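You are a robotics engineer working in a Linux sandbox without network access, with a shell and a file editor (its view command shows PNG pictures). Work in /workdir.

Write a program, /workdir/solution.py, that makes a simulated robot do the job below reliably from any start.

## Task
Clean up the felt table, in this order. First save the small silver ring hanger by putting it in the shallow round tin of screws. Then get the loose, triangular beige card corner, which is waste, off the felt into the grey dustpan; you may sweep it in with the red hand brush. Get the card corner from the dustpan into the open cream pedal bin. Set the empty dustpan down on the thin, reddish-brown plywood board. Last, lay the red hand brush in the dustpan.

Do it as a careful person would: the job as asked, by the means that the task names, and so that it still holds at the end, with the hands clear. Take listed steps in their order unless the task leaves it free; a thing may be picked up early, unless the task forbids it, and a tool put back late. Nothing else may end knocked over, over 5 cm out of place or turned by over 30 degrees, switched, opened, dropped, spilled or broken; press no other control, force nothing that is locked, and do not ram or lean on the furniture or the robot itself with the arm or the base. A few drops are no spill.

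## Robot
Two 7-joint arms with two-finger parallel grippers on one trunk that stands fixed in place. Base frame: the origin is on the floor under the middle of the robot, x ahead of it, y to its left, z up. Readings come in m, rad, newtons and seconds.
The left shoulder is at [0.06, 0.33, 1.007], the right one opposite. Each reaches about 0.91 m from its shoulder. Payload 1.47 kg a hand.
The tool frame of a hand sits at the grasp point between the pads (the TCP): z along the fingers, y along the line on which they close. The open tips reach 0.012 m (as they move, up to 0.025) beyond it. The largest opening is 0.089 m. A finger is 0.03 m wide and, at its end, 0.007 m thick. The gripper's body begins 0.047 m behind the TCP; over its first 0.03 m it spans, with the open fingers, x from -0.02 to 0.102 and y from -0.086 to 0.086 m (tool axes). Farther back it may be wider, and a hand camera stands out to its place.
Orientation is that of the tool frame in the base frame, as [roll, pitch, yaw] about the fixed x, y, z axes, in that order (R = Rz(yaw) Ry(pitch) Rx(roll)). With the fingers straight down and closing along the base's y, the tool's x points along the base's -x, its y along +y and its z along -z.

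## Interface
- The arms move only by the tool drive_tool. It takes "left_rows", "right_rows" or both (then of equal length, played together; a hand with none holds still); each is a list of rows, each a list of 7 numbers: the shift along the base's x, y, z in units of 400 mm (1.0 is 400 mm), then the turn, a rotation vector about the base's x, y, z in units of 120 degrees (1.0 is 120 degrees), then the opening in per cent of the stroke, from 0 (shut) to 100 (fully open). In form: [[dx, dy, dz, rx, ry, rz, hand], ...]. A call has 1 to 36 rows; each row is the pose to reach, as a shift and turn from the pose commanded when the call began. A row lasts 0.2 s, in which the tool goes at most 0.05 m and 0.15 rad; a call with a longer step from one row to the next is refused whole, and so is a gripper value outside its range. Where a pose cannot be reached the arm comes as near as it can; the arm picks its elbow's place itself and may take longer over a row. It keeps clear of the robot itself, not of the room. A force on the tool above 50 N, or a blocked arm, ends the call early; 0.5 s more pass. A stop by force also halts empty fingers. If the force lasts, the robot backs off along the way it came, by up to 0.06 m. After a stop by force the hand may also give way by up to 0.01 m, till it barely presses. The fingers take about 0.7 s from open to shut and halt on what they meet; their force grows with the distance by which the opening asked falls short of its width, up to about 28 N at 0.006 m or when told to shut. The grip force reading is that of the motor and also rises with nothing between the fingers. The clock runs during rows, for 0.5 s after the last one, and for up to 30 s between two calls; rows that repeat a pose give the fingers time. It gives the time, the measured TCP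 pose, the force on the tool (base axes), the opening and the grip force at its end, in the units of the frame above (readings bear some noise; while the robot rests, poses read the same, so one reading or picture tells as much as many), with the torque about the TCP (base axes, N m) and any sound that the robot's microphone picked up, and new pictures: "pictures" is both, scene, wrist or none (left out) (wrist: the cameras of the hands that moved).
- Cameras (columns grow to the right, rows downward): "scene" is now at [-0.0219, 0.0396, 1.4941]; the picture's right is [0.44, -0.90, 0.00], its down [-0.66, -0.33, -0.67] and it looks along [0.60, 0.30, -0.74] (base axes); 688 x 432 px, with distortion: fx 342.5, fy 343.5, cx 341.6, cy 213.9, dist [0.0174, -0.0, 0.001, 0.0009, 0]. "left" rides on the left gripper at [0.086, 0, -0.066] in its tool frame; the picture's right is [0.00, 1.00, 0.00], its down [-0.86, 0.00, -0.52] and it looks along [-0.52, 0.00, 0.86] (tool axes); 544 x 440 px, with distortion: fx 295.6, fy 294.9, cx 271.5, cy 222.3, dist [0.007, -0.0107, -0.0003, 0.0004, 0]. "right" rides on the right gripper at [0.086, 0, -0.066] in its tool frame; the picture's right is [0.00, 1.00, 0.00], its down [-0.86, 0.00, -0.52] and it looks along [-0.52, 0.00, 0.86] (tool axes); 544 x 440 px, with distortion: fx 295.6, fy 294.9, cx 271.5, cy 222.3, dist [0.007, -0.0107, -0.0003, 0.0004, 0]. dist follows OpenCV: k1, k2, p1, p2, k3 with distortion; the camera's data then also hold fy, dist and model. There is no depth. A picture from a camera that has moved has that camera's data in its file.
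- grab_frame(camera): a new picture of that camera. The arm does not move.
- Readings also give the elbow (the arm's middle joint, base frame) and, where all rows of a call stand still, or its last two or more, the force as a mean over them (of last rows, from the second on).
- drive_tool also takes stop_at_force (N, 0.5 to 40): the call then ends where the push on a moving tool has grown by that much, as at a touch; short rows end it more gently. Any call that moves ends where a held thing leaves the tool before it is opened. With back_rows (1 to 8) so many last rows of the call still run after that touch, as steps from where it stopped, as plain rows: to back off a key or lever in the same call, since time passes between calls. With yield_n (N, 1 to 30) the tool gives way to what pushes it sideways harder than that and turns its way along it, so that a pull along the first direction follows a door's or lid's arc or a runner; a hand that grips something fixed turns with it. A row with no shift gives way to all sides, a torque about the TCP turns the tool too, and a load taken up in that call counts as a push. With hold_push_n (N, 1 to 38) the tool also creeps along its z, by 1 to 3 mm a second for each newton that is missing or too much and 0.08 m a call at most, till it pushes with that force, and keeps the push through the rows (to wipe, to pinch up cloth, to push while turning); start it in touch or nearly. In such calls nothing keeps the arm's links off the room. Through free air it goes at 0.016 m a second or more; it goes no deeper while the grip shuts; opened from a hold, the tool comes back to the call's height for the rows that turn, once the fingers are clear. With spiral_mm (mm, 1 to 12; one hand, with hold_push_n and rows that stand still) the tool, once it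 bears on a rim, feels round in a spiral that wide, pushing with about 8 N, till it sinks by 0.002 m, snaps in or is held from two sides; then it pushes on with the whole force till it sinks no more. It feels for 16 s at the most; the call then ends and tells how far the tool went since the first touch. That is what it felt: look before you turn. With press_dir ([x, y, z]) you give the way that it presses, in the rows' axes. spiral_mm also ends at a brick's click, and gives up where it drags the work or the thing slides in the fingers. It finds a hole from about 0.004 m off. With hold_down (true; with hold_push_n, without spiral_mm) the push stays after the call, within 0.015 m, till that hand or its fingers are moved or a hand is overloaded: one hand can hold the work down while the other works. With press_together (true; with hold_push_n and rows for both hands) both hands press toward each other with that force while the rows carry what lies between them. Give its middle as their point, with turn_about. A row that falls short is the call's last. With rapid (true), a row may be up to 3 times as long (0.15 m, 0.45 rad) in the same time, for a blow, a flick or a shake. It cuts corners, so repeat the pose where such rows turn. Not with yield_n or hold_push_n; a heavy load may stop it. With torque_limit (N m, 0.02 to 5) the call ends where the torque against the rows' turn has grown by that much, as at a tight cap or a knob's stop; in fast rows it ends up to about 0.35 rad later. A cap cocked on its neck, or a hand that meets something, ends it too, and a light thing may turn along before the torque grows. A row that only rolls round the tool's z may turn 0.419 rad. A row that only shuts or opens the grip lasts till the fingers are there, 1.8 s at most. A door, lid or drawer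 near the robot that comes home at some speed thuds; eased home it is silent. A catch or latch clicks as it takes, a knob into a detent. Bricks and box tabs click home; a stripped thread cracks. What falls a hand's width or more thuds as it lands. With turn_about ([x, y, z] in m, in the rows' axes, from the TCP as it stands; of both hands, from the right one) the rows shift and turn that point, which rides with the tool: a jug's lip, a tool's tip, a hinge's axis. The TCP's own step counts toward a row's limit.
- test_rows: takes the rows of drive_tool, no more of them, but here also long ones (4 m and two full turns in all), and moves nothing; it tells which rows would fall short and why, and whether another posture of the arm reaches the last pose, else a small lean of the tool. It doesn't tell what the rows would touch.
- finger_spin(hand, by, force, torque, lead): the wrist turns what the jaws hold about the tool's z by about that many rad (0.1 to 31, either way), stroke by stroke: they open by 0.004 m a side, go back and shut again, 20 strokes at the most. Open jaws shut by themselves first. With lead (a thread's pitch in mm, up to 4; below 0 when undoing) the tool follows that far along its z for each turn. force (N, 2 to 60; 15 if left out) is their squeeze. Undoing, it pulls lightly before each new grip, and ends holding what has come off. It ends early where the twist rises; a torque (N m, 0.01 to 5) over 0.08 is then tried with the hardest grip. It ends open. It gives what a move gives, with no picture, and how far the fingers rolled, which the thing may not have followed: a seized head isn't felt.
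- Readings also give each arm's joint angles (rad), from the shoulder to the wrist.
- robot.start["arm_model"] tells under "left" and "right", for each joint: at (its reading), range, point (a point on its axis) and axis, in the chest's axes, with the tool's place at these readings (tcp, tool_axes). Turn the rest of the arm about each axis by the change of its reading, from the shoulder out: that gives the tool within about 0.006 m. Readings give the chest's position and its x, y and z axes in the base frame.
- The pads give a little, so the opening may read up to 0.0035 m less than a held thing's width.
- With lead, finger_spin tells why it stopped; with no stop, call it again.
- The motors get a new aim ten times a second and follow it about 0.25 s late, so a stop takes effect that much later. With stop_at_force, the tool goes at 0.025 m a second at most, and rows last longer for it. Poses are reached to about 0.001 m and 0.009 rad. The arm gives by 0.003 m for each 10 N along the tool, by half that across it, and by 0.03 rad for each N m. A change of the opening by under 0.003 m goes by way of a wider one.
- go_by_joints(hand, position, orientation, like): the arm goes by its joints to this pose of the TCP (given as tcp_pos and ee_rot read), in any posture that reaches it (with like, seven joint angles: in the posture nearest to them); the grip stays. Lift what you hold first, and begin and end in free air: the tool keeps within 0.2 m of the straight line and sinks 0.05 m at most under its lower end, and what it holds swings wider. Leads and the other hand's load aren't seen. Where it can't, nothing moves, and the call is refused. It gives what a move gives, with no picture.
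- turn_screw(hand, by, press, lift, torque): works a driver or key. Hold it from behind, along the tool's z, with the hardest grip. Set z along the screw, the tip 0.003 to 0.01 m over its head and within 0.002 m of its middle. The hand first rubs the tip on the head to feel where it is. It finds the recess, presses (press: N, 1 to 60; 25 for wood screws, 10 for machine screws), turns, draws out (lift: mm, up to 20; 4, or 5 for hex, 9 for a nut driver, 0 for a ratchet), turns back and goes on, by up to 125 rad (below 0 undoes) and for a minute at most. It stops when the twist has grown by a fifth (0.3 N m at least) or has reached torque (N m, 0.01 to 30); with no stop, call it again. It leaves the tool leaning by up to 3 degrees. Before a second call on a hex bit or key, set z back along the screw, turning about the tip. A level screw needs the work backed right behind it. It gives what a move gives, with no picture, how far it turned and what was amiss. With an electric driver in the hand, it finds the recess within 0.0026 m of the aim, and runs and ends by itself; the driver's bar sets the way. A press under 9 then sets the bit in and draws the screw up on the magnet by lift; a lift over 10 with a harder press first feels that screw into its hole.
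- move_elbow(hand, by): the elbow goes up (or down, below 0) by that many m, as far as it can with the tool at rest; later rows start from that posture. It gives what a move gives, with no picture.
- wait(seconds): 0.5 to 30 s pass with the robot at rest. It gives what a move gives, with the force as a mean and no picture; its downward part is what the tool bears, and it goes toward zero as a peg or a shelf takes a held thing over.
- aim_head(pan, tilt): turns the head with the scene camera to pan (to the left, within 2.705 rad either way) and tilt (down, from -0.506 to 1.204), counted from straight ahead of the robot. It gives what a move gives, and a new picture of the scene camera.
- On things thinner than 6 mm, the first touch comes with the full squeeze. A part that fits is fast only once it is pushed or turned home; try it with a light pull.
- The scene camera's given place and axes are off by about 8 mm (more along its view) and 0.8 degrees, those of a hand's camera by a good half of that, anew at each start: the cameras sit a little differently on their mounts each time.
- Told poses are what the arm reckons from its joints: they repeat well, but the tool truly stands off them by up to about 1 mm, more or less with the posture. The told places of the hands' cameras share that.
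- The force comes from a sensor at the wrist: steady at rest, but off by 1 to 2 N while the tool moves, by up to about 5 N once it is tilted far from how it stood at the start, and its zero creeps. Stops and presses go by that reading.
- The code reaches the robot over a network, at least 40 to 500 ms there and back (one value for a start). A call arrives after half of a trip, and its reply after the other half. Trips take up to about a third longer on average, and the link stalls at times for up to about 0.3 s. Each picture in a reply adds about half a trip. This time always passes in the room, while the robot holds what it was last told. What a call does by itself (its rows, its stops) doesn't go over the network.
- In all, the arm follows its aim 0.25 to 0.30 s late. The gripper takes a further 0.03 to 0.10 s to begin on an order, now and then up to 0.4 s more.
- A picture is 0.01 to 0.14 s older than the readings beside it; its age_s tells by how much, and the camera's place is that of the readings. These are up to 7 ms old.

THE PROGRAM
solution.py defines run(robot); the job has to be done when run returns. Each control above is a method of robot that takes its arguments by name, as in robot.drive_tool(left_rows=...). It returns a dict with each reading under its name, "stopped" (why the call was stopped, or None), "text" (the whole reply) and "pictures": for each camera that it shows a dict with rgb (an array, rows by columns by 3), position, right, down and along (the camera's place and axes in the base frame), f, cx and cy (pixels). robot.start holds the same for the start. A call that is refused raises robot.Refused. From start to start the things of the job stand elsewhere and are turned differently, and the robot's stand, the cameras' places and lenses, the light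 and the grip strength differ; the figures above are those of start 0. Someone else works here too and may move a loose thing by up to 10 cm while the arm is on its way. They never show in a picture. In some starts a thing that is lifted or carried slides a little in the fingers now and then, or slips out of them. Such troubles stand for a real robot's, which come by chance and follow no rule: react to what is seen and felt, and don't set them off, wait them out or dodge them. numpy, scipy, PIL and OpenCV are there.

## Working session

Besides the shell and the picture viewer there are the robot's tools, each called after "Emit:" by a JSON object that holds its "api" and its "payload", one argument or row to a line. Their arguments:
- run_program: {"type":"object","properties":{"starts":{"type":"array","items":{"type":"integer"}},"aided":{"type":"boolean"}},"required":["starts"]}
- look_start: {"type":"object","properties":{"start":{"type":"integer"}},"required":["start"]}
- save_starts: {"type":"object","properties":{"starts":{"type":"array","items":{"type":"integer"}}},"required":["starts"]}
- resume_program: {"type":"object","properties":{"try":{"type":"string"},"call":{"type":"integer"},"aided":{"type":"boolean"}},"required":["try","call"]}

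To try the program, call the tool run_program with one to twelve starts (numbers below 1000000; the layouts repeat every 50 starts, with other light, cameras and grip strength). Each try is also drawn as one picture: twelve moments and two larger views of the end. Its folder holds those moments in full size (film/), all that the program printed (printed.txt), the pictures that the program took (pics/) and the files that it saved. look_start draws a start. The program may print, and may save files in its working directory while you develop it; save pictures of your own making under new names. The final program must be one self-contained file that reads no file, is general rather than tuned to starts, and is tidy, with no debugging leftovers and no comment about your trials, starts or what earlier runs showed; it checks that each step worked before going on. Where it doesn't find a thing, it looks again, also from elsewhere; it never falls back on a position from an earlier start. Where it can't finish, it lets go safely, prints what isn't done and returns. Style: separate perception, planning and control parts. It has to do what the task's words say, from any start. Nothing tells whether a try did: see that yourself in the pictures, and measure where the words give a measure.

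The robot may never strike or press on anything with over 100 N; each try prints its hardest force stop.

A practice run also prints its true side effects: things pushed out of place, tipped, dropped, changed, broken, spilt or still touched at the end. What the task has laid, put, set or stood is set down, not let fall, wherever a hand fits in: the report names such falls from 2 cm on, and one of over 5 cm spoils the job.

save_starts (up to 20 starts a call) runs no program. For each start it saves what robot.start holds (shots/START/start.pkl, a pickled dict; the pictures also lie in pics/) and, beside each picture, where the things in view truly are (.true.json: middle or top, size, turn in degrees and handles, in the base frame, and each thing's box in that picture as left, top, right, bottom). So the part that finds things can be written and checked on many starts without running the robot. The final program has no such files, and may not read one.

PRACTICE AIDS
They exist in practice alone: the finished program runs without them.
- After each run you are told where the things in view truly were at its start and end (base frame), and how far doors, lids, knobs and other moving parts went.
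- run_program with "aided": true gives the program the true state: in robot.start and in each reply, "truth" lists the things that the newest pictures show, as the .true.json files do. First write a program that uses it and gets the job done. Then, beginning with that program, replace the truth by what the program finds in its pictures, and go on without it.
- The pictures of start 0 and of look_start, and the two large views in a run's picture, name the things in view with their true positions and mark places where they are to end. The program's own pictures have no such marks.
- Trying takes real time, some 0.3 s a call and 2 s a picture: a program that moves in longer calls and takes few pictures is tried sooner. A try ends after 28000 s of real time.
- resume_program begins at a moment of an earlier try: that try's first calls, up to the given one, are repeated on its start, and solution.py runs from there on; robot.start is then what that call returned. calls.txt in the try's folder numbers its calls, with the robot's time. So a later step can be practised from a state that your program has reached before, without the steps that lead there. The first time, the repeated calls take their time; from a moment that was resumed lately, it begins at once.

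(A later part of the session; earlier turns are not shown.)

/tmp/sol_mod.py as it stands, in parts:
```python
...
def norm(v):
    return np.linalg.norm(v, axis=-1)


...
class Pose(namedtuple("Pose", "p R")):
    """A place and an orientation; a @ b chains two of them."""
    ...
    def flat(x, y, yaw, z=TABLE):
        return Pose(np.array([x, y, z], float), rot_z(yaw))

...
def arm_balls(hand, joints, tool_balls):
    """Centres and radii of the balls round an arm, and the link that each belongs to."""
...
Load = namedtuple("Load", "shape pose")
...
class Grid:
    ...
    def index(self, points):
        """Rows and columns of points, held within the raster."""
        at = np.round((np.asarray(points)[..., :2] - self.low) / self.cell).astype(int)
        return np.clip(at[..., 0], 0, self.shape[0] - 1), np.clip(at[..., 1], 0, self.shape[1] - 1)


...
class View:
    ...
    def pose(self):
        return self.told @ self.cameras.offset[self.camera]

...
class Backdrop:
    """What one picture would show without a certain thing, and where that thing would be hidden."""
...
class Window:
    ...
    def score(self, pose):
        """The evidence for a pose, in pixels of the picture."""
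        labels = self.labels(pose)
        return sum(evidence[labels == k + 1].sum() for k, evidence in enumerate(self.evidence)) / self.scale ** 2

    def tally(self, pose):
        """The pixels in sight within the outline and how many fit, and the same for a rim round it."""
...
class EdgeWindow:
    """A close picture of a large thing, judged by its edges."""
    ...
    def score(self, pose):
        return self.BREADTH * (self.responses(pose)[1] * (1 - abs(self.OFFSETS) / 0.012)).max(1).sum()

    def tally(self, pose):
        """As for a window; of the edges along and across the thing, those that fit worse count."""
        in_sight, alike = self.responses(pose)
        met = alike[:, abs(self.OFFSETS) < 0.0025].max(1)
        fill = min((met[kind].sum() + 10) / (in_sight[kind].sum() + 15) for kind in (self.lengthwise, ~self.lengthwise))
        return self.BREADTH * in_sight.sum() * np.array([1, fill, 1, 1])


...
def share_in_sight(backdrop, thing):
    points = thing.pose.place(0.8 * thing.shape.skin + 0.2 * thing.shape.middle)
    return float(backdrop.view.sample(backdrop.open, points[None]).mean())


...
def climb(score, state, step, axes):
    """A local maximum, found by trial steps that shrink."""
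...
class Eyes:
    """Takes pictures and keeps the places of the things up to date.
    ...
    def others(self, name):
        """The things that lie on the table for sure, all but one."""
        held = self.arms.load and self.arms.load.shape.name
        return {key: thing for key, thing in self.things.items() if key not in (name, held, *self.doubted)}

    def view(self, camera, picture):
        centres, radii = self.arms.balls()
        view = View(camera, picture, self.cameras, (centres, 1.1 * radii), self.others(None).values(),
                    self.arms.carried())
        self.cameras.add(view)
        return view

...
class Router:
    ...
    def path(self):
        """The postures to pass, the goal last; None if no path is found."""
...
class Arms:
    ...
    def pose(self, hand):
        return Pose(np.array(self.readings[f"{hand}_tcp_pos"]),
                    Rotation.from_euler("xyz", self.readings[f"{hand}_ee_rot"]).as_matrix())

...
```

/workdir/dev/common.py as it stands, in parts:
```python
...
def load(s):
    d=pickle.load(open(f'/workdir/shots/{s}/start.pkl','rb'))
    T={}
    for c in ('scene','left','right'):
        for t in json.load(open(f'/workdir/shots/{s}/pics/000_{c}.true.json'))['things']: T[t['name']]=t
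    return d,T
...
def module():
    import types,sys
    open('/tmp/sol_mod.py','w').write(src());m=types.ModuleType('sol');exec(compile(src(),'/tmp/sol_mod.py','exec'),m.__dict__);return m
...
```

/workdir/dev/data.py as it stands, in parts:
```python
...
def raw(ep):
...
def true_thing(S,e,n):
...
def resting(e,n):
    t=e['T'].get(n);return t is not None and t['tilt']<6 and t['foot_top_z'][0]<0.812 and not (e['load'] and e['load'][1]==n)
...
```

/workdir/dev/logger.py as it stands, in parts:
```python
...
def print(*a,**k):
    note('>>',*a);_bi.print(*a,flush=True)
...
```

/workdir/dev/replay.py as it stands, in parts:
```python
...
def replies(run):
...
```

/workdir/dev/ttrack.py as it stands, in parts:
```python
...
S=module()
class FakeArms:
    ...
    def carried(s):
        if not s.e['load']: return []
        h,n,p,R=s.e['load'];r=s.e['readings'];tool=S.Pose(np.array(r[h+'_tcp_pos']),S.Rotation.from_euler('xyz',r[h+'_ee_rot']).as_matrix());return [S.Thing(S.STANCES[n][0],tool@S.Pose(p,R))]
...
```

```bash
cd /workdir/dev; cat data.py; cat > tscale.py <<'E'
import sys
RUNS=sys.argv[1:];sys.argv=sys.argv[:1]
from ttrack import *
np.set_printoptions(precision=1,suppress=True,linewidth=200)
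for run in RUNS:
    es=raw(run)[:70];A=FakeArms();E=S.Eyes(A);out={}
    for k,e in enumerate(es):
        A.e=e;c=A.carried();A.load=S.Load(c[0].shape,None) if c else None
        if e['stage']!='survey': E.things={n:true_thing(S,e,n) for n in S.STANCES if resting(e,n)}
        v=E.view(e['camera'],e['pic'])
        if v.close and 'dustpan' in E.things and e['camera']!='scene' and not(c and c[0].shape is S.PAN):
            t=E.things['dustpan'];B=S.Backdrop(v,t.shape,t.pose.p[2],E.others('dustpan'))
            if S.share_in_sight(B,t)<.55: continue
            W=S.EdgeWindow(B,t);P=lambda s:S.Pose.flat(s[0],s[1],s[2]/.12,s[3]);s0=np.array([*t.pose.p[:2],t.pose.yaw*.12,t.pose.p[2]])
            s=S.climb(lambda s:W.score(P(s)),s0,.004,np.eye(4));a=W.tally(P(s));s3=S.climb(lambda s:W.score(P(s)),s0,.004,np.eye(4)[:3]);b=W.tally(P(s3))
            out.setdefault(e['camera'],[]).append([*(1000*(s-s0)),100*a[1]/a[0],100*b[1]/b[0]])
    for c,x in out.items():
        x=np.array(x);print(run,c,len(x),'dz',x[:,3],'fill4',x[:,4].round(),'fill3',x[:,5].round(),'cal',1000*E.cameras.errors[E.cameras.CAMERAS.index(c)],flush=True)
E
OMP_NUM_THREADS=1 timeout 550 python3 tscale.py 017_start1 017_start3 018_start2 019_start3 019_start4 019_start5 019_start6 > /tmp/a.txt & OMP_NUM_THREADS=1 timeout 550 python3 tscale.py 020_start7 020_start8 020_start9 020_start10 020_start11 020_start12 >/tmp/b.txt; wait; cat /tmp/a.txt /tmp/b.txt
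```

```text
import sys,time; sys.path.insert(0,'/workdir/dev')
from common import *; from logs import entries
RUNS=sorted(os.path.basename(os.path.dirname(p)) for p in glob.glob('/workdir/runs/0[1-9]*/pics.pkl') if int(p.split('/')[3][:3])>=13)
def raw(ep):
    "list of dict(camera,pic,readings,T,stage,load,tag)"
    if isinstance(ep,int):
        d,T=load(ep);T={NAMES.get(k,k):t for k,t in T.items()}
        return [dict(camera=c,pic=d['pictures'][c],readings=d,T=T,stage='survey',load=None,tag='%d %s'%(ep,c[0])) for c in ('scene','left','right')]
    out=[];known={}
    for e in entries(ep):
        known={**known,**e['T']}
        out.append(dict(camera=e['camera'],pic=loadpic(e['file']),readings=e['readings'],T=known,seen=set(e['T']),stage=e['stage'],load=e['load'],n=e['n'],tag=ep[1:3]+'/'+ep[9:]+' '+os.path.basename(e['file'])[:5]))
    first={}
    for e in out[::-1]: first.update({k:e['T'][k] for k in e['seen']})
    for e in out: e['T']={**first,**e['T']}
    return out
def episode(S,ep):
    es=raw(ep);M=S.Cameras();f='/workdir/dev/cal/%s.npy'%ep
    for e in es:
        th=[true_thing(S,e,n) for n in S.STANCES if resting(e,n)] if e['stage']!='survey' else [];carried=[]
        if e['load']:
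            h,n,p,R=e['load'];r=e['readings'];tool=S.Pose(np.array(r[h+'_tcp_pos']),S.Rotation.from_euler('xyz',r[h+'_ee_rot']).as_matrix());carried=[S.Thing(S.STANCES[n][0],tool@S.Pose(p,R))]
        e['view']=S.View(e['camera'],e['pic'],M,balls_of(S,e['readings']),th,carried)
    if os.path.exists(f): M.errors=np.load(f);M.offset=M.offsets(M.errors)
    else:
        for e in es[:6]: M.add(e['view'])
        np.save(f,M.errors)
    return es
def true_thing(S,e,n):
    t=e['T'].get(n)
    if t is None: return None
    if n=='bin':
        l=e['T'].get('pedal bin lid')
        yaw=np.radians(t['yaw'])
    else: yaw=np.radians(t['yaw']+(135 if n=='card' else 0))
    z=t['foot_top_z'][0];z=0.8 if z<0.8015 else z
    return S.Thing(S.STANCES[n][0],S.Pose.flat(*t['centre'][:2],yaw,z))
def resting(e,n):
    t=e['T'].get(n);return t is not None and t['tilt']<6 and t['foot_top_z'][0]<0.812 and not (e['load'] and e['load'][1]==n)
if __name__=='__main__':
    S=module();os.makedirs('/workdir/dev/cal',exist_ok=True)
    for ep in starts()+RUNS:
        t=time.time();es=episode(S,ep);print(ep,len(es),'%.1f'%(time.time()-t),end=' | ',flush=True)
013_start15 right 3 dz [-0.5 -1.   0. ] fill4 [89. 89. 90.] fill3 [89. 90. 90.] cal [ 0.2 -2.7 -4.3 -6.4 -6.9  9.8]
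013_start15 left 3 dz [-1.5 -1.   1. ] fill4 [93. 94. 97.] fill3 [93. 94. 97.] cal [ 0.2  0.2  3.8 -5.6 -8.4  4. ]
013_start16 left 11 dz [ 2.   1.  -2.5  0.  -4.  -2.5 -2.  -2.5 -4.  -0.5 -4. ] fill4 [96. 96. 94. 89. 96. 95. 93. 94. 91. 88. 82.] fill3 [95. 96. 92. 89. 93. 95. 96. 92. 92. 88. 81.] cal [ 1.7  4.9 -2.6 -3.2 -4.2  3. ]
013_start2 left 10 dz [ 0.   0.  -2.  -4.  -0.5 -3.5 -3.  -3.5 -2.  -4. ] fill4 [96. 97. 85. 89. 89. 90. 86. 88. 93. 91.] fill3 [96. 97. 89. 87. 89. 89. 74. 87. 93. 88.] cal [  1.1  -1.1  -1.6 -11.7   1.3  -1.8]
013_start22 right 2 dz [-2.5  0. ] fill4 [88. 92.] fill3 [59. 92.] cal [ 4.  -1.5 -5.   0.5  3.3 -3.7]
013_start22 left 6 dz [-2.5 -4.  -2.  -3.   0.   0. ] fill4 [91. 93. 93. 93. 91. 93.] fill3 [87. 91. 92. 91. 91. 93.] cal [ 0.8 -2.4 -7.3 -5.1  0.2 -3.8]
013_start27 left 10 dz [ 0.  -1.  -1.  -2.  -3.  -3.5 -2.5 -3.  -2.   1. ] fill4 [93. 97. 86. 80. 90. 90. 85. 88. 92. 88.] fill3 [93. 98. 84. 55. 89. 91. 86. 89. 91. 88.] cal [ 2.7 -3.1  0.1 -1.7  0.9 -6.9]
013_start33 left 12 dz [ 0.   0.  -3.  -1.5 -3.  -4.  -2.5 -2.5 -1.  -4.5 -2.5 -2.5] fill4 [96. 96. 94. 79. 93. 89. 84. 89. 93. 88. 90. 88.] fill3 [96. 96. 92. 79. 92. 86. 85. 89. 93. 78. 86. 87.] cal [ 3.5 -0.7 -2.  -7.1  1.7  0.9]
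013_start8 left 12 dz [ 0.   0.   0.   0.  -0.5 -2.   0.  -5.   0.5 -2.   0.5 -1.5] fill4 [97. 97. 98. 96. 96. 93. 98. 95. 90. 94. 91. 91.] fill3 [97. 97. 98. 96. 97. 96. 98. 94. 90. 94. 91. 89.] cal [ 3.2 -3.3  6.9 -1.2  5.5 -4.2]
013_start9 right 10 dz [ 0.  -2.5 -2.5  0.  -2.  -0.5 -2.  -1.  -0.5 -0.5] fill4 [81. 95. 97. 97. 97. 95. 92. 91. 89. 90.] fill3 [81. 96. 97. 97. 94. 95. 91. 91. 89. 91.] cal [ 6.4 -6.  -8.2  2.2  7.8 -1.5]
014_start8 left 1 dz [-0.5] fill4 [94.] fill3 [94.] cal [ 3.1 -4.   5.8 -2.6  6.3 -4.3]
014_start8 right 1 dz [0.] fill4 [89.] fill3 [89.] cal [-2.7  2.1  1.9 -0.4 -2.8 -2.7]
014_start9 right 2 dz [-3. -5.] fill4 [87. 84.] fill3 [86. 81.] cal [ 4.8 -3.6 -1.8  5.5  7.9  4.5]
015_start38 left 1 dz [-4.] fill4 [91.] fill3 [84.] cal [ -0.3   3.1   1.1   0.4   5.8 -10.3]
016_start17 left 1 dz [-3.] fill4 [90.] fill3 [89.] cal [-0.5 -1.3 -3.1  2.4  1.7 -1.5]
017_start1 left 7 dz [ 0.  -1.   1.  -0.5 -1.  -4.  -5.5] fill4 [95. 97. 93. 94. 92. 94. 87.] fill3 [95. 98. 92. 93. 93. 91. 73.] cal [-0.8  5.4 -3.8 -4.5 -1.4  3.7]
017_start3 left 9 dz [ 0.  -4.5 -1.5  0.  -1.  -0.5  0.  -0.5 -2.5] fill4 [96. 82. 89. 83. 92. 92. 87. 93. 91.] fill3 [96. 80. 91. 83. 92. 92. 87. 92. 89.] cal [ 4.6 -4.8 -0.6  1.7 10.6 -0.5]
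018_start2 left 16 dz [ 0.   0.5  0.   0.   1.5  0.   0.  -1.5  0.  -1.5  1.  -4.   0.   4.   0.  -1. ] fill4 [96. 89. 53. 88. 68. 90. 92. 91. 91. 92. 87. 87. 74. 89. 90. 88.] fill3 [96. 88. 53. 88. 67. 90. 92. 92. 91. 94. 89. 88. 74. 89. 90. 90.] cal [ -0.2  -1.3  -2.4 -11.3   4.4  -4.1]
018_start2 right 4 dz [-2.   0.  -1.   0.5] fill4 [90. 65. 90. 74.] fill3 [89. 65. 88. 73.] cal [-4.1 -0.2 -6.1  3.1  4.8 -9.1]
018_start3 left 15 dz [ 0.5 -0.5 -0.5 -3.5 -3.  -2.  -4.  -0.5  0.  -4.  -5.  -4.  -2.5 -3.  -2. ] fill4 [96. 90. 92. 84. 81. 90. 85. 85. 93. 79. 73. 86. 90. 89. 86.] fill3 [96. 91. 92. 91. 76. 87. 84. 86. 93. 85. 77. 90. 92. 87. 82.] cal [ 5.1 -4.6 -1.5  1.7 10.8 -0.6]
018_start3 right 3 dz [-1.  -2.  -3.5] fill4 [86. 84. 79.] fill3 [78. 72. 79.] cal [ 0.3  2.5  2.1 -2.7  2.3  4.4]
019_start3 left 8 dz [ 0.  -1.  -4.   0.  -1.5 -2.  -2.  -3. ] fill4 [96. 89. 84. 88. 89. 89. 88. 92.] fill3 [96. 89. 85. 88. 89. 88. 89. 90.] cal [ 5.1 -4.4 -0.2  2.5  9.5 -0.7]
019_start3 right 3 dz [-4.  0.  0.] fill4 [82. 72. 87.] fill3 [75. 72. 87.] cal [ 0.4  3.   2.5 -2.3  2.1  3.6]
019_start4 left 7 dz [-0.5 -1.5 -5.  -0.5 -3.5 -3.5 -0.5] fill4 [95. 93. 93. 91. 91. 89. 92.] fill3 [96. 93. 76. 92. 90. 83. 92.] cal [-4.1 -0.9  9.8 -2.9 -4.2 -2.3]
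019_start4 right 3 dz [-1.  -0.5  0. ] fill4 [90. 76. 89.] fill3 [89. 79. 89.] cal [-5.4 -2.3  9.7 -3.5  5.6  4.7]
019_start5 left 5 dz [ 0.  -0.5  0.  -1.  -4. ] fill4 [96. 94. 92. 93. 85.] fill3 [96. 94. 92. 94. 74.] cal [ -0.8  -2.    5.4 -13.4 -11.3   3.5]
019_start5 right 3 dz [-1.5 -1.  -2. ] fill4 [92. 85. 95.] fill3 [90. 81. 94.] cal [-3.3  3.6 -2.2 -4.6  2.4 -2.3]
019_start6 left 9 dz [ 0.  -0.5  0.   0.  -1.  -2.  -1.5 -7.  -1. ] fill4 [94. 94. 91. 95. 95. 98. 94. 86. 91.] fill3 [94. 94. 91. 95. 95. 88. 94. 74. 91.] cal [ 2.2  1.3 -4.4 -7.6 -6.1  3.1]
020_start10 left 6 dz [ 0.   0.  -3.5 -0.5 -0.5 -3.5] fill4 [96. 95. 91. 92. 93. 90.] fill3 [96. 95. 92. 93. 93. 83.] cal [-4.5 -0.3 -0.1 -2.9 -3.4 -4.7]
020_start11 left 12 dz [ 1.   0.  -3.5 -2.   0.  -2.   0.  -3.  -6.  -5.  -3.  -2. ] fill4 [96. 87. 95. 90. 96. 96. 95. 80. 87. 82. 84. 90.] fill3 [96. 87. 68. 99. 96. 94. 95. 83. 91. 72. 66. 94.] cal [ 1.   4.5  4.6  3.6 -4.4  6.4]
020_start12 left 9 dz [-7.5 -5.  -5.5 -4.  -8.   1.5  8.  -2.5 -5. ] fill4 [93. 94. 86. 74. 90. 90. 91. 93. 83.] fill3 [68. 67. 69. 75. 63. 90. 91. 92. 67.] cal [ 5.3  3.7 -8.1  7.6 -1.  -8.2]
020_start7 left 8 dz [ 0. -3. -2. -3.  0. -1. -2. -1.] fill4 [96. 90. 87. 92. 95. 93. 92. 92.] fill3 [96. 85. 85. 92. 95. 93. 92. 92.] cal [-2.1 -4.   9.3  7.3 -4.9 -4.2]
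020_start8 left 11 dz [ 0.  -4.   0.   0.  -0.5 -0.5 -3.5 -5.  -1.5 -2.5 -2. ] fill4 [96. 87. 81. 98. 94. 96. 82. 96. 86. 86. 86.] fill3 [96. 79. 81. 98. 93. 96. 96. 95. 80. 79. 78.] cal [ 2.6 -4.6  5.9 -4.   6.8 -4.4]
020_start9 right 13 dz [-2.  -2.  -2.  -2.5 -1.5 -2.5 -0.5 -3.5 -2.  -2.   0.   0.  -2. ] fill4 [91. 84. 92. 92. 89. 93. 90. 91. 92. 90. 87. 87. 89.] fill3 [91. 85. 92. 92. 90. 91. 90. 74. 91. 90. 87. 87. 89.] cal [ 6.3 -6.1 -7.9  2.2  8.5 -1.3]
013_start15 right 3 dz [-0.5 -1.   0. ] fill4 [89. 89. 90.] fill3 [89. 90. 90.] cal [ 0.2 -2.7 -4.3 -6.4 -6.9  9.8]
013_start15 left 3 dz [-1.5 -1.   1. ] fill4 [93. 94. 97.] fill3 [93. 94. 97.] cal [ 0.2  0.2  3.8 -5.6 -8.4  4. ]
013_start16 left 11 dz [ 2.   1.  -2.5  0.  -4.  -2.5 -2.  -2.5 -4.  -0.5 -4. ] fill4 [96. 96. 94. 89. 96. 95. 93. 94. 91. 88. 82.] fill3 [95. 96. 92. 89. 93. 95. 96. 92. 92. 88. 81.] cal [ 1.7  4.9 -2.6 -3.2 -4.2  3. ]
013_start2 left 10 dz [ 0.   0.  -2.  -4.  -0.5 -3.5 -3.  -3.5 -2.  -4. ] fill4 [96. 97. 85. 89. 89. 90. 86. 88. 93. 91.] fill3 [96. 97. 89. 87. 89. 89. 74. 87. 93. 88.] cal [  1.1  -1.1  -1.6 -11.7   1.3  -1.8]
013_start22 right 2 dz [-2.5  0. ] fill4 [88. 92.] fill3 [59. 92.] cal [ 4.  -1.5 -5.   0.5  3.3 -3.7]
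013_start22 left 6 dz [-2.5 -4.  -2.  -3.   0.   0. ] fill4 [91. 93. 93. 93. 91. 93.] fill3 [87. 91. 92. 91. 91. 93.] cal [ 0.8 -2.4 -7.3 -5.1  0.2 -3.8]
013_start27 left 10 dz [ 0.  -1.  -1.  -2.  -3.  -3.5 -2.5 -3.  -2.   1. ] fill4 [93. 97. 86. 80. 90. 90. 85. 88. 92. 88.] fill3 [93. 98. 84. 55. 89. 91. 86. 89. 91. 88.] cal [ 2.7 -3.1  0.1 -1.7  0.9 -6.9]
013_start33 left 12 dz [ 0.   0.  -3.  -1.5 -3.  -4.  -2.5 -2.5 -1.  -4.5 -2.5 -2.5] fill4 [96. 96. 94. 79. 93. 89. 84. 89. 93. 88. 90. 88.] fill3 [96. 96. 92. 79. 92. 86. 85. 89. 93. 78. 86. 87.] cal [ 3.5 -0.7 -2.  -7.1  1.7  0.9]
013_start8 left 12 dz [ 0.   0.   0.   0.  -0.5 -2.   0.  -5.   0.5 -2.   0.5 -1.5] fill4 [97. 97. 98. 96. 96. 93. 98. 95. 90. 94. 91. 91.] fill3 [97. 97. 98. 96. 97. 96. 98. 94. 90. 94. 91. 89.] cal [ 3.2 -3.3  6.9 -1.2  5.5 -4.2]
013_start9 right 10 dz [ 0.  -2.5 -2.5  0.  -2.  -0.5 -2.  -1.  -0.5 -0.5] fill4 [81. 95. 97. 97. 97. 95. 92. 91. 89. 90.] fill3 [81. 96. 97. 97. 94. 95. 91. 91. 89. 91.] cal [ 6.4 -6.  -8.2  2.2  7.8 -1.5]
014_start8 left 1 dz [-0.5] fill4 [94.] fill3 [94.] cal [ 3.1 -4.   5.8 -2.6  6.3 -4.3]
014_start8 right 1 dz [0.] fill4 [89.] fill3 [89.] cal [-2.7  2.1  1.9 -0.4 -2.8 -2.7]
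014_start9 right 2 dz [-3. -5.] fill4 [87. 84.] fill3 [86. 81.] cal [ 4.8 -3.6 -1.8  5.5  7.9  4.5]
015_start38 left 1 dz [-4.] fill4 [91.] fill3 [84.] cal [ -0.3   3.1   1.1   0.4   5.8 -10.3]
016_start17 left 1 dz [-3.] fill4 [90.] fill3 [89.] cal [-0.5 -1.3 -3.1  2.4  1.7 -1.5]
017_start1 left 7 dz [ 0.  -1.   1.  -0.5 -1.  -4.  -5.5] fill4 [95. 97. 93. 94. 92. 94. 87.] fill3 [95. 98. 92. 93. 93. 91. 73.] cal [-0.8  5.4 -3.8 -4.5 -1.4  3.7]
017_start3 left 9 dz [ 0.  -4.5 -1.5  0.  -1.  -0.5  0.  -0.5 -2.5] fill4 [96. 82. 89. 83. 92. 92. 87. 93. 91.] fill3 [96. 80. 91. 83. 92. 92. 87. 92. 89.] cal [ 4.6 -4.8 -0.6  1.7 10.6 -0.5]
018_start2 left 16 dz [ 0.   0.5  0.   0.   1.5  0.   0.  -1.5  0.  -1.5  1.  -4.   0.   4.   0.  -1. ] fill4 [96. 89. 53. 88. 68. 90. 92. 91. 91. 92. 87. 87. 74. 89. 90. 88.] fill3 [96. 88. 53. 88. 67. 90. 92. 92. 91. 94. 89. 88. 74. 89. 90. 90.] cal [ -0.2  -1.3  -2.4 -11.3   4.4  -4.1]
018_start2 right 4 dz [-2.   0.  -1.   0.5] fill4 [90. 65. 90. 74.] fill3 [89. 65. 88. 73.] cal [-4.1 -0.2 -6.1  3.1  4.8 -9.1]
018_start3 left 15 dz [ 0.5 -0.5 -0.5 -3.5 -3.  -2.  -4.  -0.5  0.  -4.  -5.  -4.  -2.5 -3.  -2. ] fill4 [96. 90. 92. 84. 81. 90. 85. 85. 93. 79. 73. 86. 90. 89. 86.] fill3 [96. 91. 92. 91. 76. 87. 84. 86. 93. 85. 77. 90. 92. 87. 82.] cal [ 5.1 -4.6 -1.5  1.7 10.8 -0.6]
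018_start3 right 3 dz [-1.  -2.  -3.5] fill4 [86. 84. 79.] fill3 [78. 72. 79.] cal [ 0.3  2.5  2.1 -2.7  2.3  4.4]
019_start3 left 8 dz [ 0.  -1.  -4.   0.  -1.5 -2.  -2.  -3. ] fill4 [96. 89. 84. 88. 89. 89. 88. 92.] fill3 [96. 89. 85. 88. 89. 88. 89. 90.] cal [ 5.1 -4.4 -0.2  2.5  9.5 -0.7]
019_start3 right 3 dz [-4.  0.  0.] fill4 [82. 72. 87.] fill3 [75. 72. 87.] cal [ 0.4  3.   2.5 -2.3  2.1  3.6]
019_start4 left 7 dz [-0.5 -1.5 -5.  -0.5 -3.5 -3.5 -0.5] fill4 [95. 93. 93. 91. 91. 89. 92.] fill3 [96. 93. 76. 92. 90. 83. 92.] cal [-4.1 -0.9  9.8 -2.9 -4.2 -2.3]
019_start4 right 3 dz [-1.  -0.5  0. ] fill4 [90. 76. 89.] fill3 [89. 79. 89.] cal [-5.4 -2.3  9.7 -3.5  5.6  4.7]
019_start5 left 5 dz [ 0.  -0.5  0.  -1.  -4. ] fill4 [96. 94. 92. 93. 85.] fill3 [96. 94. 92. 94. 74.] cal [ -0.8  -2.    5.4 -13.4 -11.3   3.5]
019_start5 right 3 dz [-1.5 -1.  -2. ] fill4 [92. 85. 95.] fill3 [90. 81. 94.] cal [-3.3  3.6 -2.2 -4.6  2.4 -2.3]
019_start6 left 9 dz [ 0.  -0.5  0.   0.  -1.  -2.  -1.5 -7.  -1. ] fill4 [94. 94. 91. 95. 95. 98. 94. 86. 91.] fill3 [94. 94. 91. 95. 95. 88. 94. 74. 91.] cal [ 2.2  1.3 -4.4 -7.6 -6.1  3.1]
020_start10 left 6 dz [ 0.   0.  -3.5 -0.5 -0.5 -3.5] fill4 [96. 95. 91. 92. 93. 90.] fill3 [96. 95. 92. 93. 93. 83.] cal [-4.5 -0.3 -0.1 -2.9 -3.4 -4.7]
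020_start11 left 12 dz [ 1.   0.  -3.5 -2.   0.  -2.   0.  -3.  -6.  -5.  -3.  -2. ] fill4 [96. 87. 95. 90. 96. 96. 95. 80. 87. 82. 84. 90.] fill3 [96. 87. 68. 99. 96. 94. 95. 83. 91. 72. 66. 94.] cal [ 1.   4.5  4.6  3.6 -4.4  6.4]
020_start12 left 9 dz [-7.5 -5.  -5.5 -4.  -8.   1.5  8.  -2.5 -5. ] fill4 [93. 94. 86. 74. 90. 90. 91. 93. 83.] fill3 [68. 67. 69. 75. 63. 90. 91. 92. 67.] cal [ 5.3  3.7 -8.1  7.6 -1.  -8.2]
020_start7 left 8 dz [ 0. -3. -2. -3.  0. -1. -2. -1.] fill4 [96. 90. 87. 92. 95. 93. 92. 92.] fill3 [96. 85. 85. 92. 95. 93. 92. 92.] cal [-2.1 -4.   9.3  7.3 -4.9 -4.2]
020_start8 left 11 dz [ 0.  -4.   0.   0.  -0.5 -0.5 -3.5 -5.  -1.5 -2.5 -2. ] fill4 [96. 87. 81. 98. 94. 96. 82. 96. 86. 86. 86.] fill3 [96. 79. 81. 98. 93. 96. 96. 95. 80. 79. 78.] cal [ 2.6 -4.6  5.9 -4.   6.8 -4.4]
020_start9 right 13 dz [-2.  -2.  -2.  -2.5 -1.5 -2.5 -0.5 -3.5 -2.  -2.   0.   0.  -2. ] fill4 [91. 84. 92. 92. 89. 93. 90. 91. 92. 90. 87. 87. 89.] fill3 [91. 85. 92. 92. 90. 91. 90. 74. 91. 90. 87. 87. 89.] cal [ 6.3 -6.1 -7.9  2.2  8.5 -1.3]
```

```bash
cd /workdir/dev; sed -i 's/^RUNS=sys.argv\[1:\]/MY=sys.argv[1:]/; s/^for run in RUNS/for run in MY/' tscale.py; cat > /tmp/c1.py <<'E'
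import sys;sys.path.insert(0,'/workdir/dev')
MY=sys.argv[1:];sys.argv=sys.argv[:1]
from ttrack import *
np.set_printoptions(precision=1,suppress=True,linewidth=200)
class L(list):
    def count(s,k): return 0
for run in MY:
    es=raw(run)[:24];A=FakeArms();E=S.Eyes(A);E.cameras.tied=L()
    for k,e in enumerate(es):
        A.e=e;c=A.carried();A.load=S.Load(c[0].shape,None) if c else None
        if e['stage']!='survey': E.things={n:true_thing(S,e,n) for n in S.STANCES if resting(e,n)}
        n0=len(E.cameras.ties);t=time.time();v=E.view(e['camera'],e['pic'])
        print(e['n'],e['camera'],'%.2f'%(v.pose.p[2]-.8),[(t[1][0].camera[0],len(t[0][1])) for t in E.cameras.ties[n0:]],1000*E.cameras.errors[1],'%.1fs'%(time.time()-t))
E
OMP_NUM_THREADS=1 timeout 300 python3 /tmp/c1.py 020_start12
```

```text
0 scene 0.70 [] [0. 0. 0. 0. 0. 0.] 0.2s
0 right 0.50 [('s', 69)] [-0.  0. -0. -0.  0.  0.] 0.1s
0 left 0.60 [('s', 66), ('r', 60)] [-0.2  0.4  1.2  3.8 -1.5 -7.7] 0.2s
1 scene 0.70 [('s', 63), ('l', 62), ('r', 51)] [ 1.  -0.2 -1.8  5.9 -0.8 -7.2] 0.2s
2 scene 0.70 [('s', 64), ('l', 65), ('s', 65), ('r', 70)] [ 1.2 -0.6 -3.3  6.7 -0.7 -7.3] 0.2s
3 scene 0.70 [('s', 70), ('s', 70), ('l', 66), ('s', 69)] [ 1.3 -0.7 -4.1  6.7 -0.3 -7.3] 0.2s
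4 scene 0.73 [('s', 29), ('s', 28), ('s', 30), ('l', 28)] [ 2.8  1.6 -7.   6.2  0.3 -7.4] 0.2s
18 left 0.23 [('l', 6), ('s', 6), ('s', 5), ('s', 6)] [ 3.8  2.6 -7.   7.7 -1.3 -6.4] 0.2s
20 left 0.16 [('l', 7), ('l', 4), ('s', 4)] [ 3.8  2.5 -6.9  7.6 -1.4 -6.4] 0.2s
26 left 0.25 [('l', 14), ('r', 11), ('s', 12), ('s', 12)] [ 4.7  3.6 -7.4  7.8 -1.1 -7.2] 0.2s
28 left 0.17 [('l', 8), ('l', 8), ('r', 5), ('s', 7)] [ 4.6  3.6 -7.4  7.8 -1.  -7.1] 0.2s
32 left 0.25 [('l', 17), ('l', 14), ('r', 10), ('s', 11)] [ 4.5  3.5 -7.4  7.8 -1.  -7.1] 0.2s
37 left 0.22 [('s', 28), ('s', 29), ('s', 27), ('l', 24)] [ 5.1  3.7 -7.5  7.7 -1.6 -7.1] 0.2s
39 left 0.14 [('l', 12), ('s', 10), ('s', 10), ('r', 8)] [ 5.1  3.8 -7.5  7.7 -1.6 -7. ] 0.2s
45 left 0.22 [('s', 14), ('s', 14), ('l', 14), ('s', 14)] [ 5.3  3.7 -7.9  7.5 -1.4 -7. ] 0.3s
47 left 0.22 [('l', 14), ('s', 14), ('s', 14), ('l', 14)] [ 5.3  3.7 -8.   7.5 -1.4 -7.1] 0.3s
48 scene 0.69 [('s', 65), ('s', 66), ('s', 67), ('l', 67)] [ 5.3  3.7 -8.   7.5 -1.4 -7.1] 0.3s
55 left 0.22 [('s', 5), ('l', 6), ('s', 6), ('s', 5)] [ 5.2  3.8 -8.   7.6 -1.3 -7.1] 0.3s
57 left 0.14 [] [ 5.2  3.8 -8.   7.6 -1.3 -7.1] 0.1s
61 left 0.22 [('l', 6), ('l', 6), ('s', 5), ('s', 5)] [ 5.2  3.8 -8.   7.7 -1.2 -7.2] 0.3s
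62 scene 0.69 [('s', 62), ('s', 65), ('s', 67), ('s', 64)] [ 5.2  3.8 -8.   7.7 -1.2 -7.2] 0.3s
66 left 0.49 [('s', 34), ('s', 33), ('s', 33), ('l', 36)] [ 5.3  3.7 -8.1  7.6 -1.2 -7.5] 0.4s
67 left 0.49 [('l', 53), ('s', 34), ('s', 34), ('s', 34)] [ 5.3  3.7 -8.1  7.6 -1.2 -7.7] 0.3s
68 scene 0.69 [('s', 61), ('s', 66), ('s', 63), ('s', 62)] [ 5.3  3.7 -8.1  7.6 -1.2 -7.7] 0.3s
```

```bash
cd /workdir/dev; cat tedge.py; cat tfind.py
```

```text
from data import *
S=module();n=sys.argv[1];rng=np.random.default_rng(0);R=[];F=[]
for ep in RUNS[:8]:
    for e in episode(S,ep):
        v=e['view']
        if not v.close or not resting(e,n) or e['stage']=='survey': continue
        t=true_thing(S,e,n);others={k:true_thing(S,e,k) for k in S.STANCES if k!=n and resting(e,k)};B=S.Backdrop(v,t.shape,t.pose.p[2],others)
        if S.share_in_sight(B,t)<.2 or not S.shows_well(v,t): continue
        p=S.Pose.flat(*(t.pose.p[:2]+.006*S.heading(rng.random()*7)[:2]),t.pose.yaw+.02,t.pose.p[2]);s=S.fit(S.Thing(t.shape,p),[B],others,p)
        d=t.pose.local(s.thing.pose.p)*1000;R.append((*d[:2],np.degrees(S.wrap(s.thing.pose.yaw-t.pose.yaw)),s.fill,s.seen))
        if (abs(d[:2]).max()>6 or s.fill<.7) and len(sys.argv)>2: print(e['tag'],e['stage'][:2],np.round(R[-1],2))
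        for a in S.turns(4):
            p=t.pose@S.Pose.flat(*(.05*S.heading(a))[:2],0,0);s=S.fit(S.Thing(t.shape,p),[B],others,p)
            if s and np.linalg.norm(s.thing.pose.p-t.pose.p)>.015: F.append(s.fill)
print(len(R),np.percentile(R,[0,10,50,90,100],axis=0).round(2));print('false fill',len(F),np.percentile(F,[10,50,90,97,100]).round(2))
from data import *
S=module();names=sys.argv[1].split(',');eps=[int(a) if a.isdigit() else a for a in sys.argv[2:]]
def err(th,tr):
    sym={'board':np.pi,'tin':1e-6}.get(th.shape.name,2*np.pi);d=(th.pose.yaw-tr.pose.yaw+sym/2)%sym-sym/2
    return np.linalg.norm((th.pose.p-tr.pose.p)[:2])*1000,np.degrees(d)
R={n:[] for n in names}
for ep in eps:
    es=[e for e in episode(S,ep) if e['stage']=='survey'];T={n:true_thing(S,es[0],n) for n in S.STANCES};T={n:t for n,t in T.items() if t}
    for n in names:
        t0=time.time();order=['bin','dustpan','board','card','tin','brush','hanger'];others={k:T[k] for k in order[:order.index(n)] if k in T};sh=S.STANCES[n][0]
        B=[S.Backdrop(e['view'],sh,0.8,others) for e in es];out=[]
        for c in S.rough_places(sh,B,others,S.TABLE_GRID,4):
            s=S.fit(c,B,others)
            if s: out.append((*(err(s.thing,T[n]) if n in T else (999,0)),s.score,s.fill,s.clear,s.seen,*s.thing.pose.p[:2]))
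        R[n].append((ep,np.array(out).reshape(-1,8),time.time()-t0))
np.set_printoptions(precision=2,suppress=True,linewidth=200)
for n in names:
    lim=150 if n in('dustpan','brush','bin','board') else 25;best=[];false=[];miss=[]
    for ep,o,t in R[n]:
        near=o[o[:,0]<lim]
        if len(near): best.append((ep,near[near[:,2].argmax()]))
        else: miss.append(ep)
        false+=[(ep,r) for r in o[o[:,0]>=lim]]
    b=abs(np.array([r for e,r in best]));print('==',n,'time %.1f'%np.mean([t for _,_,t in R[n]]),'missed',miss)
    print(' err mm',np.percentile(b[:,0],[50,90,100]),'deg',np.percentile(b[:,1],[50,90,100]),'fill',np.percentile(b[:,3],[0,10,50]),'clear',np.percentile(b[:,4],[0,10,50]))
    for e,r in best:
        if r[0]>15 or abs(r[1])>8 and n!='hanger' or r[3]<0.7: print('  bad',e,r[:6])
    for e,r in sorted(false,key=lambda f:-f[1][3]-f[1][4])[:3]: print('  false',e,r)
```

```bash
cd /workdir; sed -n '/stowed card/,$p' runs/020_start8/log.txt | cut -c1-200 | grep -v "go_by.*F\[[^]]*\] $" | head -100
```

```text
stowed card
  transfer left c0.6 g0.0 x0.03 lean 0 roll 0 0.5s
===== take dustpan None
 65   98.6 drive l p[0.341 0.492 1.242] w0.0303 g0 F[-0.2 -0.6 -0.2] 
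  route 2 0.03 [0.06  0.074] 0.2s
 70    0.0 grab_ left
  find dustpan 2/0
 71  105.5 drive l p[0.541 0.107 0.872] w0.0303 g0 F[ 0.  -0.3 -0.3] 
 72    0.0 grab_ left
  find dustpan 3/0
 73  107.9 drive l p[0.543 0.11  0.832] w0.0303 g0 F[ 0.1 -0.4  0.1] 
 74  109.7 drive l p[0.542 0.11  0.832] w0.0027 g25 F[ 0.4 -0.5 -0.1] 
 75  111.5 drive l p[0.542 0.111 0.948] w0.0027 g26 F[ 0.1 -0.3 -2.7]  [dustpan (0.421, 0.138, 0.945, -90.0, 1) rel[-0.028  0.121  0.002]]
===== put dustpan board
 76  113.0 go_by l p[0.572 0.128 0.958] w0.0027 g25 F[ 0.1 -0.5 -2.8]  [dustpan (0.453, 0.093, 0.953, -61.0, 2) rel[-0.028  0.121  0.002]]
 77  114.3 go_by l p[0.6   0.147 0.965] w0.0027 g25 F[-0.1 -0.7 -2.4]  [dustpan (0.513, 0.058, 0.96, -32.0, 2) rel[-0.028  0.121  0.002]]
 78  115.6 go_by l p[0.626 0.169 0.969] w0.0027 g26 F[ 0.  -0.6 -2.3]  [dustpan (0.593, 0.049, 0.965, -3.0, 3) rel[-0.027  0.122  0.002]]
 79  116.9 go_by l p[0.649 0.194 0.969] w0.0027 g25 F[ 0.3 -0.2 -2.7]  [dustpan (0.677, 0.073, 0.968, 26.0, 2) rel[-0.027  0.121  0.002]]
 80  118.2 go_by l p[0.669 0.22  0.966] w0.0027 g25 F[ 0.3 -0.4 -2.6]  [dustpan (0.752, 0.127, 0.967, 54.0, 1) rel[-0.027  0.121  0.002]]
 81  119.5 go_by l p[0.686 0.247 0.96 ] w0.0031 g26 F[ 0.2 -0.3 -2.7]  [dustpan (0.802, 0.205, 0.957, 82.0, 1) rel[-0.026  0.121  0.006]]
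 82  120.8 go_by l p[0.7   0.277 0.951] w0.0031 g25 F[ 0.3 -0.3 -3. ]  [dustpan (0.823, 0.295, 0.943, 111.0, 2) rel[-0.027  0.121  0.008]]
 83    0.0 grab_ left
 84  122.4 aim_h 
  find board 3/-1
 85  124.0 drive l p[0.699 0.276 0.876] w0.0031 g25 F[ 0.2 -0.6 -2.5]  [dustpan (0.822, 0.296, 0.869, 112.0, 1) rel[-0.027  0.122  0.007]]
 86    0.0 grab_ left
 87  125.2 aim_h 
  find board 3/-1
 88  127.8 drive l p[0.7   0.277 0.843] w0.0027 g26 F[ 0.3 -0.6 -1.7] STOP stopped in row 3 (left hand): the force on the tool changed by as much as was asked; the commanded pose now li [dustpan (0.82
 89  129.3 drive l p[0.699 0.278 0.843] w0.0180 g0 F[ 0.  -0.5  0. ] 
 90  131.2 drive l p[0.699 0.277 0.95 ] w0.0180 g0 F[-0.1 -0.3 -0.5] 
===== look dustpan None
 91    0.0 grab_ left
  find board NO
  DOUBT {'board'}
  find dustpan 1/-1
===== look board None
 92    0.0 grab_ left
  find board 3/-1
===== look brush None
 93    0.0 grab_ left
  find dustpan NO
  DOUBT {'dustpan'}
  find brush NO
 94  133.2 aim_h 
  find brush NO
  vantage [0.6   0.299 0.8  ] 0.48 left 0.1s
 95  135.2 drive l p[0.699 0.277 0.95 ] w0.0887 g0 F[-0.1 -0.6 -0.5] 
  route 2 0.03 [0.036 0.053] 0.0s
 99    0.0 grab_ left
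  find board NO
  DOUBT {'board'}
  find brush NO
  vantage [0.714 0.596 0.8  ] 0.48 left 0.1s
100  140.7 drive l p[0.615 0.276 1.186] w0.0887 g0 F[ 0.2 -0.4  0.2] 
102  143.8 go_by l p[0.688 0.406 1.138] w0.0887 g0 F[ 0.4 -0.2  0. ] dq[ 0.23 -0.25  0.45  0.03 -0.47 -0.3   0.08] 
103    0.0 grab_ left
  find brush 1/0
===== look dustpan None
104    0.0 grab_ left
  find dustpan NO
105  145.7 aim_h 
  find dustpan NO
  vantage [0.822 0.293 0.8  ] 0.48 left 0.1s
106  147.0 drive l p[0.688 0.406 1.137] w0.0887 g0 F[ 0.3 -0.3  0. ] 
109    0.0 grab_ left
  find dustpan NO
===== look dustpan None
110    0.0 grab_ left
  find dustpan NO
111  151.2 aim_h 
  find dustpan NO
  vantage [0.82  0.299 0.8  ] 0.48 left 0.1s
112  152.7 drive l p[0.739 0.267 1.179] w0.0887 g0 F[ 0.1 -0.3 -0.1] 
114    0.0 grab_ left
  find dustpan NO
  vantage [ 0.714 -0.034  0.8  ] 0.48 left 0.1s
115  155.0 drive l p[0.737 0.274 1.178] w0.0887 g0 F[ 0.2 -0.2  0.1] 
117    0.0 grab_ left
  find dustpan NO
  vantage [0.507 0.409 0.8  ] 0.48 left 0.1s
118  157.8 drive l p[0.663 0.003 1.183] w0.0887 g0 F[ 0.1 -0.3 -0.3] 
121    0.0 grab_ left
  find dustpan NO
  vantage [0.99  0.595 0.8  ] 0.48 left 0.1s
122  162.6 drive l p[0.577 0.266 1.154] w0.0887 g0 F[-0.1 -0.3 -0.1] 
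126    0.0 grab_ left
  find dustpan NO
  vantage [0.749 0.654 0.8  ] 0.48 left 0.1s
127  168.5 drive l p[0.799 0.369 1.051] w0.0887 g0 F[ 0.  -0.2 -0.1] 
130    0.0 grab_ left
  find dustpan 1/1
  transfer left c3.7 g0.7 x-0.04 lean 61 roll -60 1.4s
===== take brush None
131  173.8 drive l p[0.723 0.359 1.052] w0.0666 g0 F[ 0.3 -0.3  0. ] 
135    0.0 grab_ left
  find brush 6/-2
136  181.0 drive l p[0.655 0.594 0.888] w0.0666 g0 F[ 0.1 -0.4  0.3] 
137    0.0 grab_ left
  find brush 1/-0
```

```bash
cd /workdir/dev; cat > godev.py <<'E'
"large deviations of go_by_joints from the posture asked"
import sys;sys.path.insert(0,'/workdir/dev')
from common import *
S=module();np.set_printoptions(precision=2,suppress=True,linewidth=200)
def R(run):
    out=[]
    with open(f'{run}/replies.pkl','rb') as f:
        for _ in range(5000):
            try: out.append(pickle.load(f))
            except EOFError: break
    return out
def moves():
    for run in sorted(glob.glob('/workdir/runs/*')):
        if not os.path.exists(run+'/replies.pkl'): continue
        cur={}
        for k,(c,a,r) in enumerate(R(run)):
            if c=='go_by_joints':
                h=a['hand'];yield run[-11:],k,h,np.array(cur[h+'_joint angles']),np.array(a['like']),r and np.array(r[h+'_joint angles']),r,dict(cur)
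            if r: cur.update(r)
if __name__=='__main__':
    D=[]
    for run,k,h,q0,like,q1,r,cur in moves():
        if r is None: print(run,k,'REFUSED',h,q0,like);continue
        m,t=S.arm_balls(h,np.array([like,q1]),S.PALM_BALLS)[0];d=S.norm(m-t).max();D.append(d)
        if d>float(sys.argv[1]): print(run,k,h[0],'%.3f'%d,q0,like,q1-like,(r['stopped'] or '')[:40])
    print(len(D),np.percentile(D,[50,75,90,97,99]))
E
OMP_NUM_THREADS=1 timeout 300 python3 godev.py 0.05 | cut -c1-220 | tail -40
```

```text
/020_start8 763 REFUSED left [ 1.38  0.91 -1.35  1.04  0.43  1.45  0.64] [ 1.84  0.77 -1.25  1.04  0.65  1.17  0.95]
/020_start8 764 REFUSED left [ 1.38  0.91 -1.35  1.04  0.43  1.45  0.64] [ 1.84  0.77 -1.25  1.04  0.65  1.17  0.95]
/020_start8 768 REFUSED left [ 1.38  0.91 -1.35  1.05  0.43  1.45  0.64] [ 1.84  0.77 -1.25  1.04  0.65  1.17  0.95]
/020_start8 769 REFUSED left [ 1.38  0.91 -1.35  1.05  0.43  1.45  0.64] [ 1.84  0.77 -1.25  1.04  0.65  1.17  0.95]
/020_start8 770 REFUSED left [ 1.38  0.91 -1.35  1.05  0.43  1.45  0.64] [ 1.84  0.77 -1.25  1.04  0.65  1.17  0.95]
/020_start8 771 REFUSED left [ 1.38  0.91 -1.35  1.05  0.43  1.45  0.64] [ 1.84  0.77 -1.25  1.04  0.65  1.17  0.95]
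/020_start8 772 REFUSED left [ 1.38  0.91 -1.35  1.05  0.43  1.45  0.64] [ 1.84  0.77 -1.25  1.04  0.65  1.17  0.95]
/020_start8 773 REFUSED left [ 1.38  0.91 -1.35  1.05  0.43  1.45  0.64] [ 1.84  0.77 -1.25  1.04  0.65  1.17  0.95]
/020_start8 774 REFUSED left [ 1.38  0.91 -1.35  1.05  0.43  1.45  0.64] [ 1.84  0.77 -1.25  1.04  0.65  1.17  0.95]
/020_start8 775 REFUSED left [ 1.38  0.91 -1.35  1.05  0.43  1.45  0.64] [ 1.84  0.77 -1.25  1.04  0.65  1.17  0.95]
/020_start8 779 REFUSED left [ 1.38  0.91 -1.35  1.05  0.43  1.45  0.64] [ 1.84  0.77 -1.25  1.04  0.65  1.17  0.95]
/020_start8 780 REFUSED left [ 1.38  0.91 -1.35  1.05  0.43  1.45  0.64] [ 1.84  0.77 -1.25  1.04  0.65  1.17  0.95]
/020_start8 781 REFUSED left [ 1.38  0.91 -1.35  1.05  0.43  1.45  0.64] [ 1.84  0.77 -1.25  1.04  0.65  1.17  0.95]
/020_start8 782 REFUSED left [ 1.38  0.91 -1.35  1.05  0.43  1.45  0.64] [ 1.84  0.77 -1.25  1.04  0.65  1.17  0.95]
/020_start8 783 REFUSED left [ 1.38  0.91 -1.35  1.05  0.43  1.45  0.64] [ 1.84  0.77 -1.25  1.04  0.65  1.17  0.95]
/020_start8 784 REFUSED left [ 1.38  0.91 -1.35  1.05  0.43  1.45  0.64] [ 1.84  0.77 -1.25  1.04  0.65  1.17  0.95]
/020_start8 785 REFUSED left [ 1.38  0.91 -1.35  1.05  0.43  1.45  0.64] [ 1.84  0.77 -1.25  1.04  0.65  1.17  0.95]
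/020_start8 786 REFUSED left [ 1.38  0.91 -1.35  1.05  0.43  1.45  0.64] [ 1.84  0.77 -1.25  1.04  0.65  1.17  0.95]
/020_start8 790 REFUSED left [ 1.38  0.91 -1.35  1.05  0.43  1.45  0.64] [ 1.84  0.77 -1.25  1.04  0.65  1.17  0.95]
/020_start8 791 REFUSED left [ 1.38  0.91 -1.35  1.05  0.43  1.45  0.64] [ 1.84  0.77 -1.25  1.04  0.65  1.17  0.95]
/020_start8 792 REFUSED left [ 1.38  0.91 -1.35  1.05  0.43  1.45  0.64] [ 1.84  0.77 -1.25  1.04  0.65  1.17  0.95]
/020_start8 793 REFUSED left [ 1.38  0.91 -1.35  1.05  0.43  1.45  0.64] [ 1.84  0.77 -1.25  1.04  0.65  1.17  0.95]
/020_start8 794 REFUSED left [ 1.38  0.91 -1.35  1.05  0.43  1.45  0.64] [ 1.84  0.77 -1.25  1.04  0.65  1.17  0.95]
/020_start8 795 REFUSED left [ 1.38  0.91 -1.35  1.05  0.43  1.45  0.64] [ 1.84  0.77 -1.25  1.04  0.65  1.17  0.95]
/020_start8 796 REFUSED left [ 1.38  0.91 -1.35  1.05  0.43  1.45  0.64] [ 1.84  0.77 -1.25  1.04  0.65  1.17  0.95]
/020_start8 797 REFUSED left [ 1.38  0.91 -1.35  1.05  0.43  1.45  0.64] [ 1.84  0.77 -1.25  1.04  0.65  1.17  0.95]
/020_start8 801 REFUSED left [ 1.38  0.91 -1.35  1.05  0.43  1.45  0.64] [ 1.84  0.77 -1.25  1.04  0.65  1.17  0.95]
/020_start8 802 REFUSED left [ 1.38  0.91 -1.35  1.05  0.43  1.45  0.64] [ 1.84  0.77 -1.25  1.04  0.65  1.17  0.95]
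/020_start8 803 REFUSED left [ 1.38  0.91 -1.35  1.05  0.43  1.45  0.64] [ 1.84  0.77 -1.25  1.04  0.65  1.17  0.95]
/020_start8 804 REFUSED left [ 1.38  0.91 -1.35  1.05  0.43  1.45  0.64] [ 1.84  0.77 -1.25  1.04  0.65  1.17  0.95]
/020_start8 805 REFUSED left [ 1.38  0.91 -1.35  1.05  0.43  1.45  0.64] [ 1.84  0.77 -1.25  1.04  0.65  1.17  0.95]
/020_start8 806 REFUSED left [ 1.38  0.91 -1.35  1.05  0.43  1.45  0.64] [ 1.84  0.77 -1.25  1.04  0.65  1.17  0.95]
/020_start8 807 REFUSED left [ 1.38  0.91 -1.35  1.05  0.43  1.45  0.64] [ 1.84  0.77 -1.25  1.04  0.65  1.17  0.95]
/020_start8 808 REFUSED left [ 1.38  0.91 -1.35  1.05  0.43  1.45  0.64] [ 1.84  0.77 -1.25  1.04  0.65  1.17  0.95]
/020_start8 812 REFUSED left [ 1.38  0.91 -1.35  1.05  0.43  1.45  0.64] [ 1.84  0.77 -1.25  1.04  0.65  1.17  0.95]
/020_start8 813 REFUSED left [ 1.38  0.91 -1.35  1.05  0.43  1.45  0.64] [ 1.84  0.77 -1.25  1.04  0.65  1.17  0.95]
/020_start8 814 REFUSED left [ 1.38  0.91 -1.35  1.05  0.43  1.45  0.64] [ 1.84  0.77 -1.25  1.04  0.65  1.17  0.95]
/020_start8 815 REFUSED left [ 1.38  0.91 -1.35  1.05  0.43  1.45  0.64] [ 1.84  0.77 -1.25  1.04  0.65  1.17  0.95]
/020_start8 816 REFUSED left [ 1.38  0.91 -1.35  1.05  0.43  1.45  0.64] [ 1.84  0.77 -1.25  1.04  0.65  1.17  0.95]
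1279 [0.01 0.01 0.01 0.02 0.07]
```

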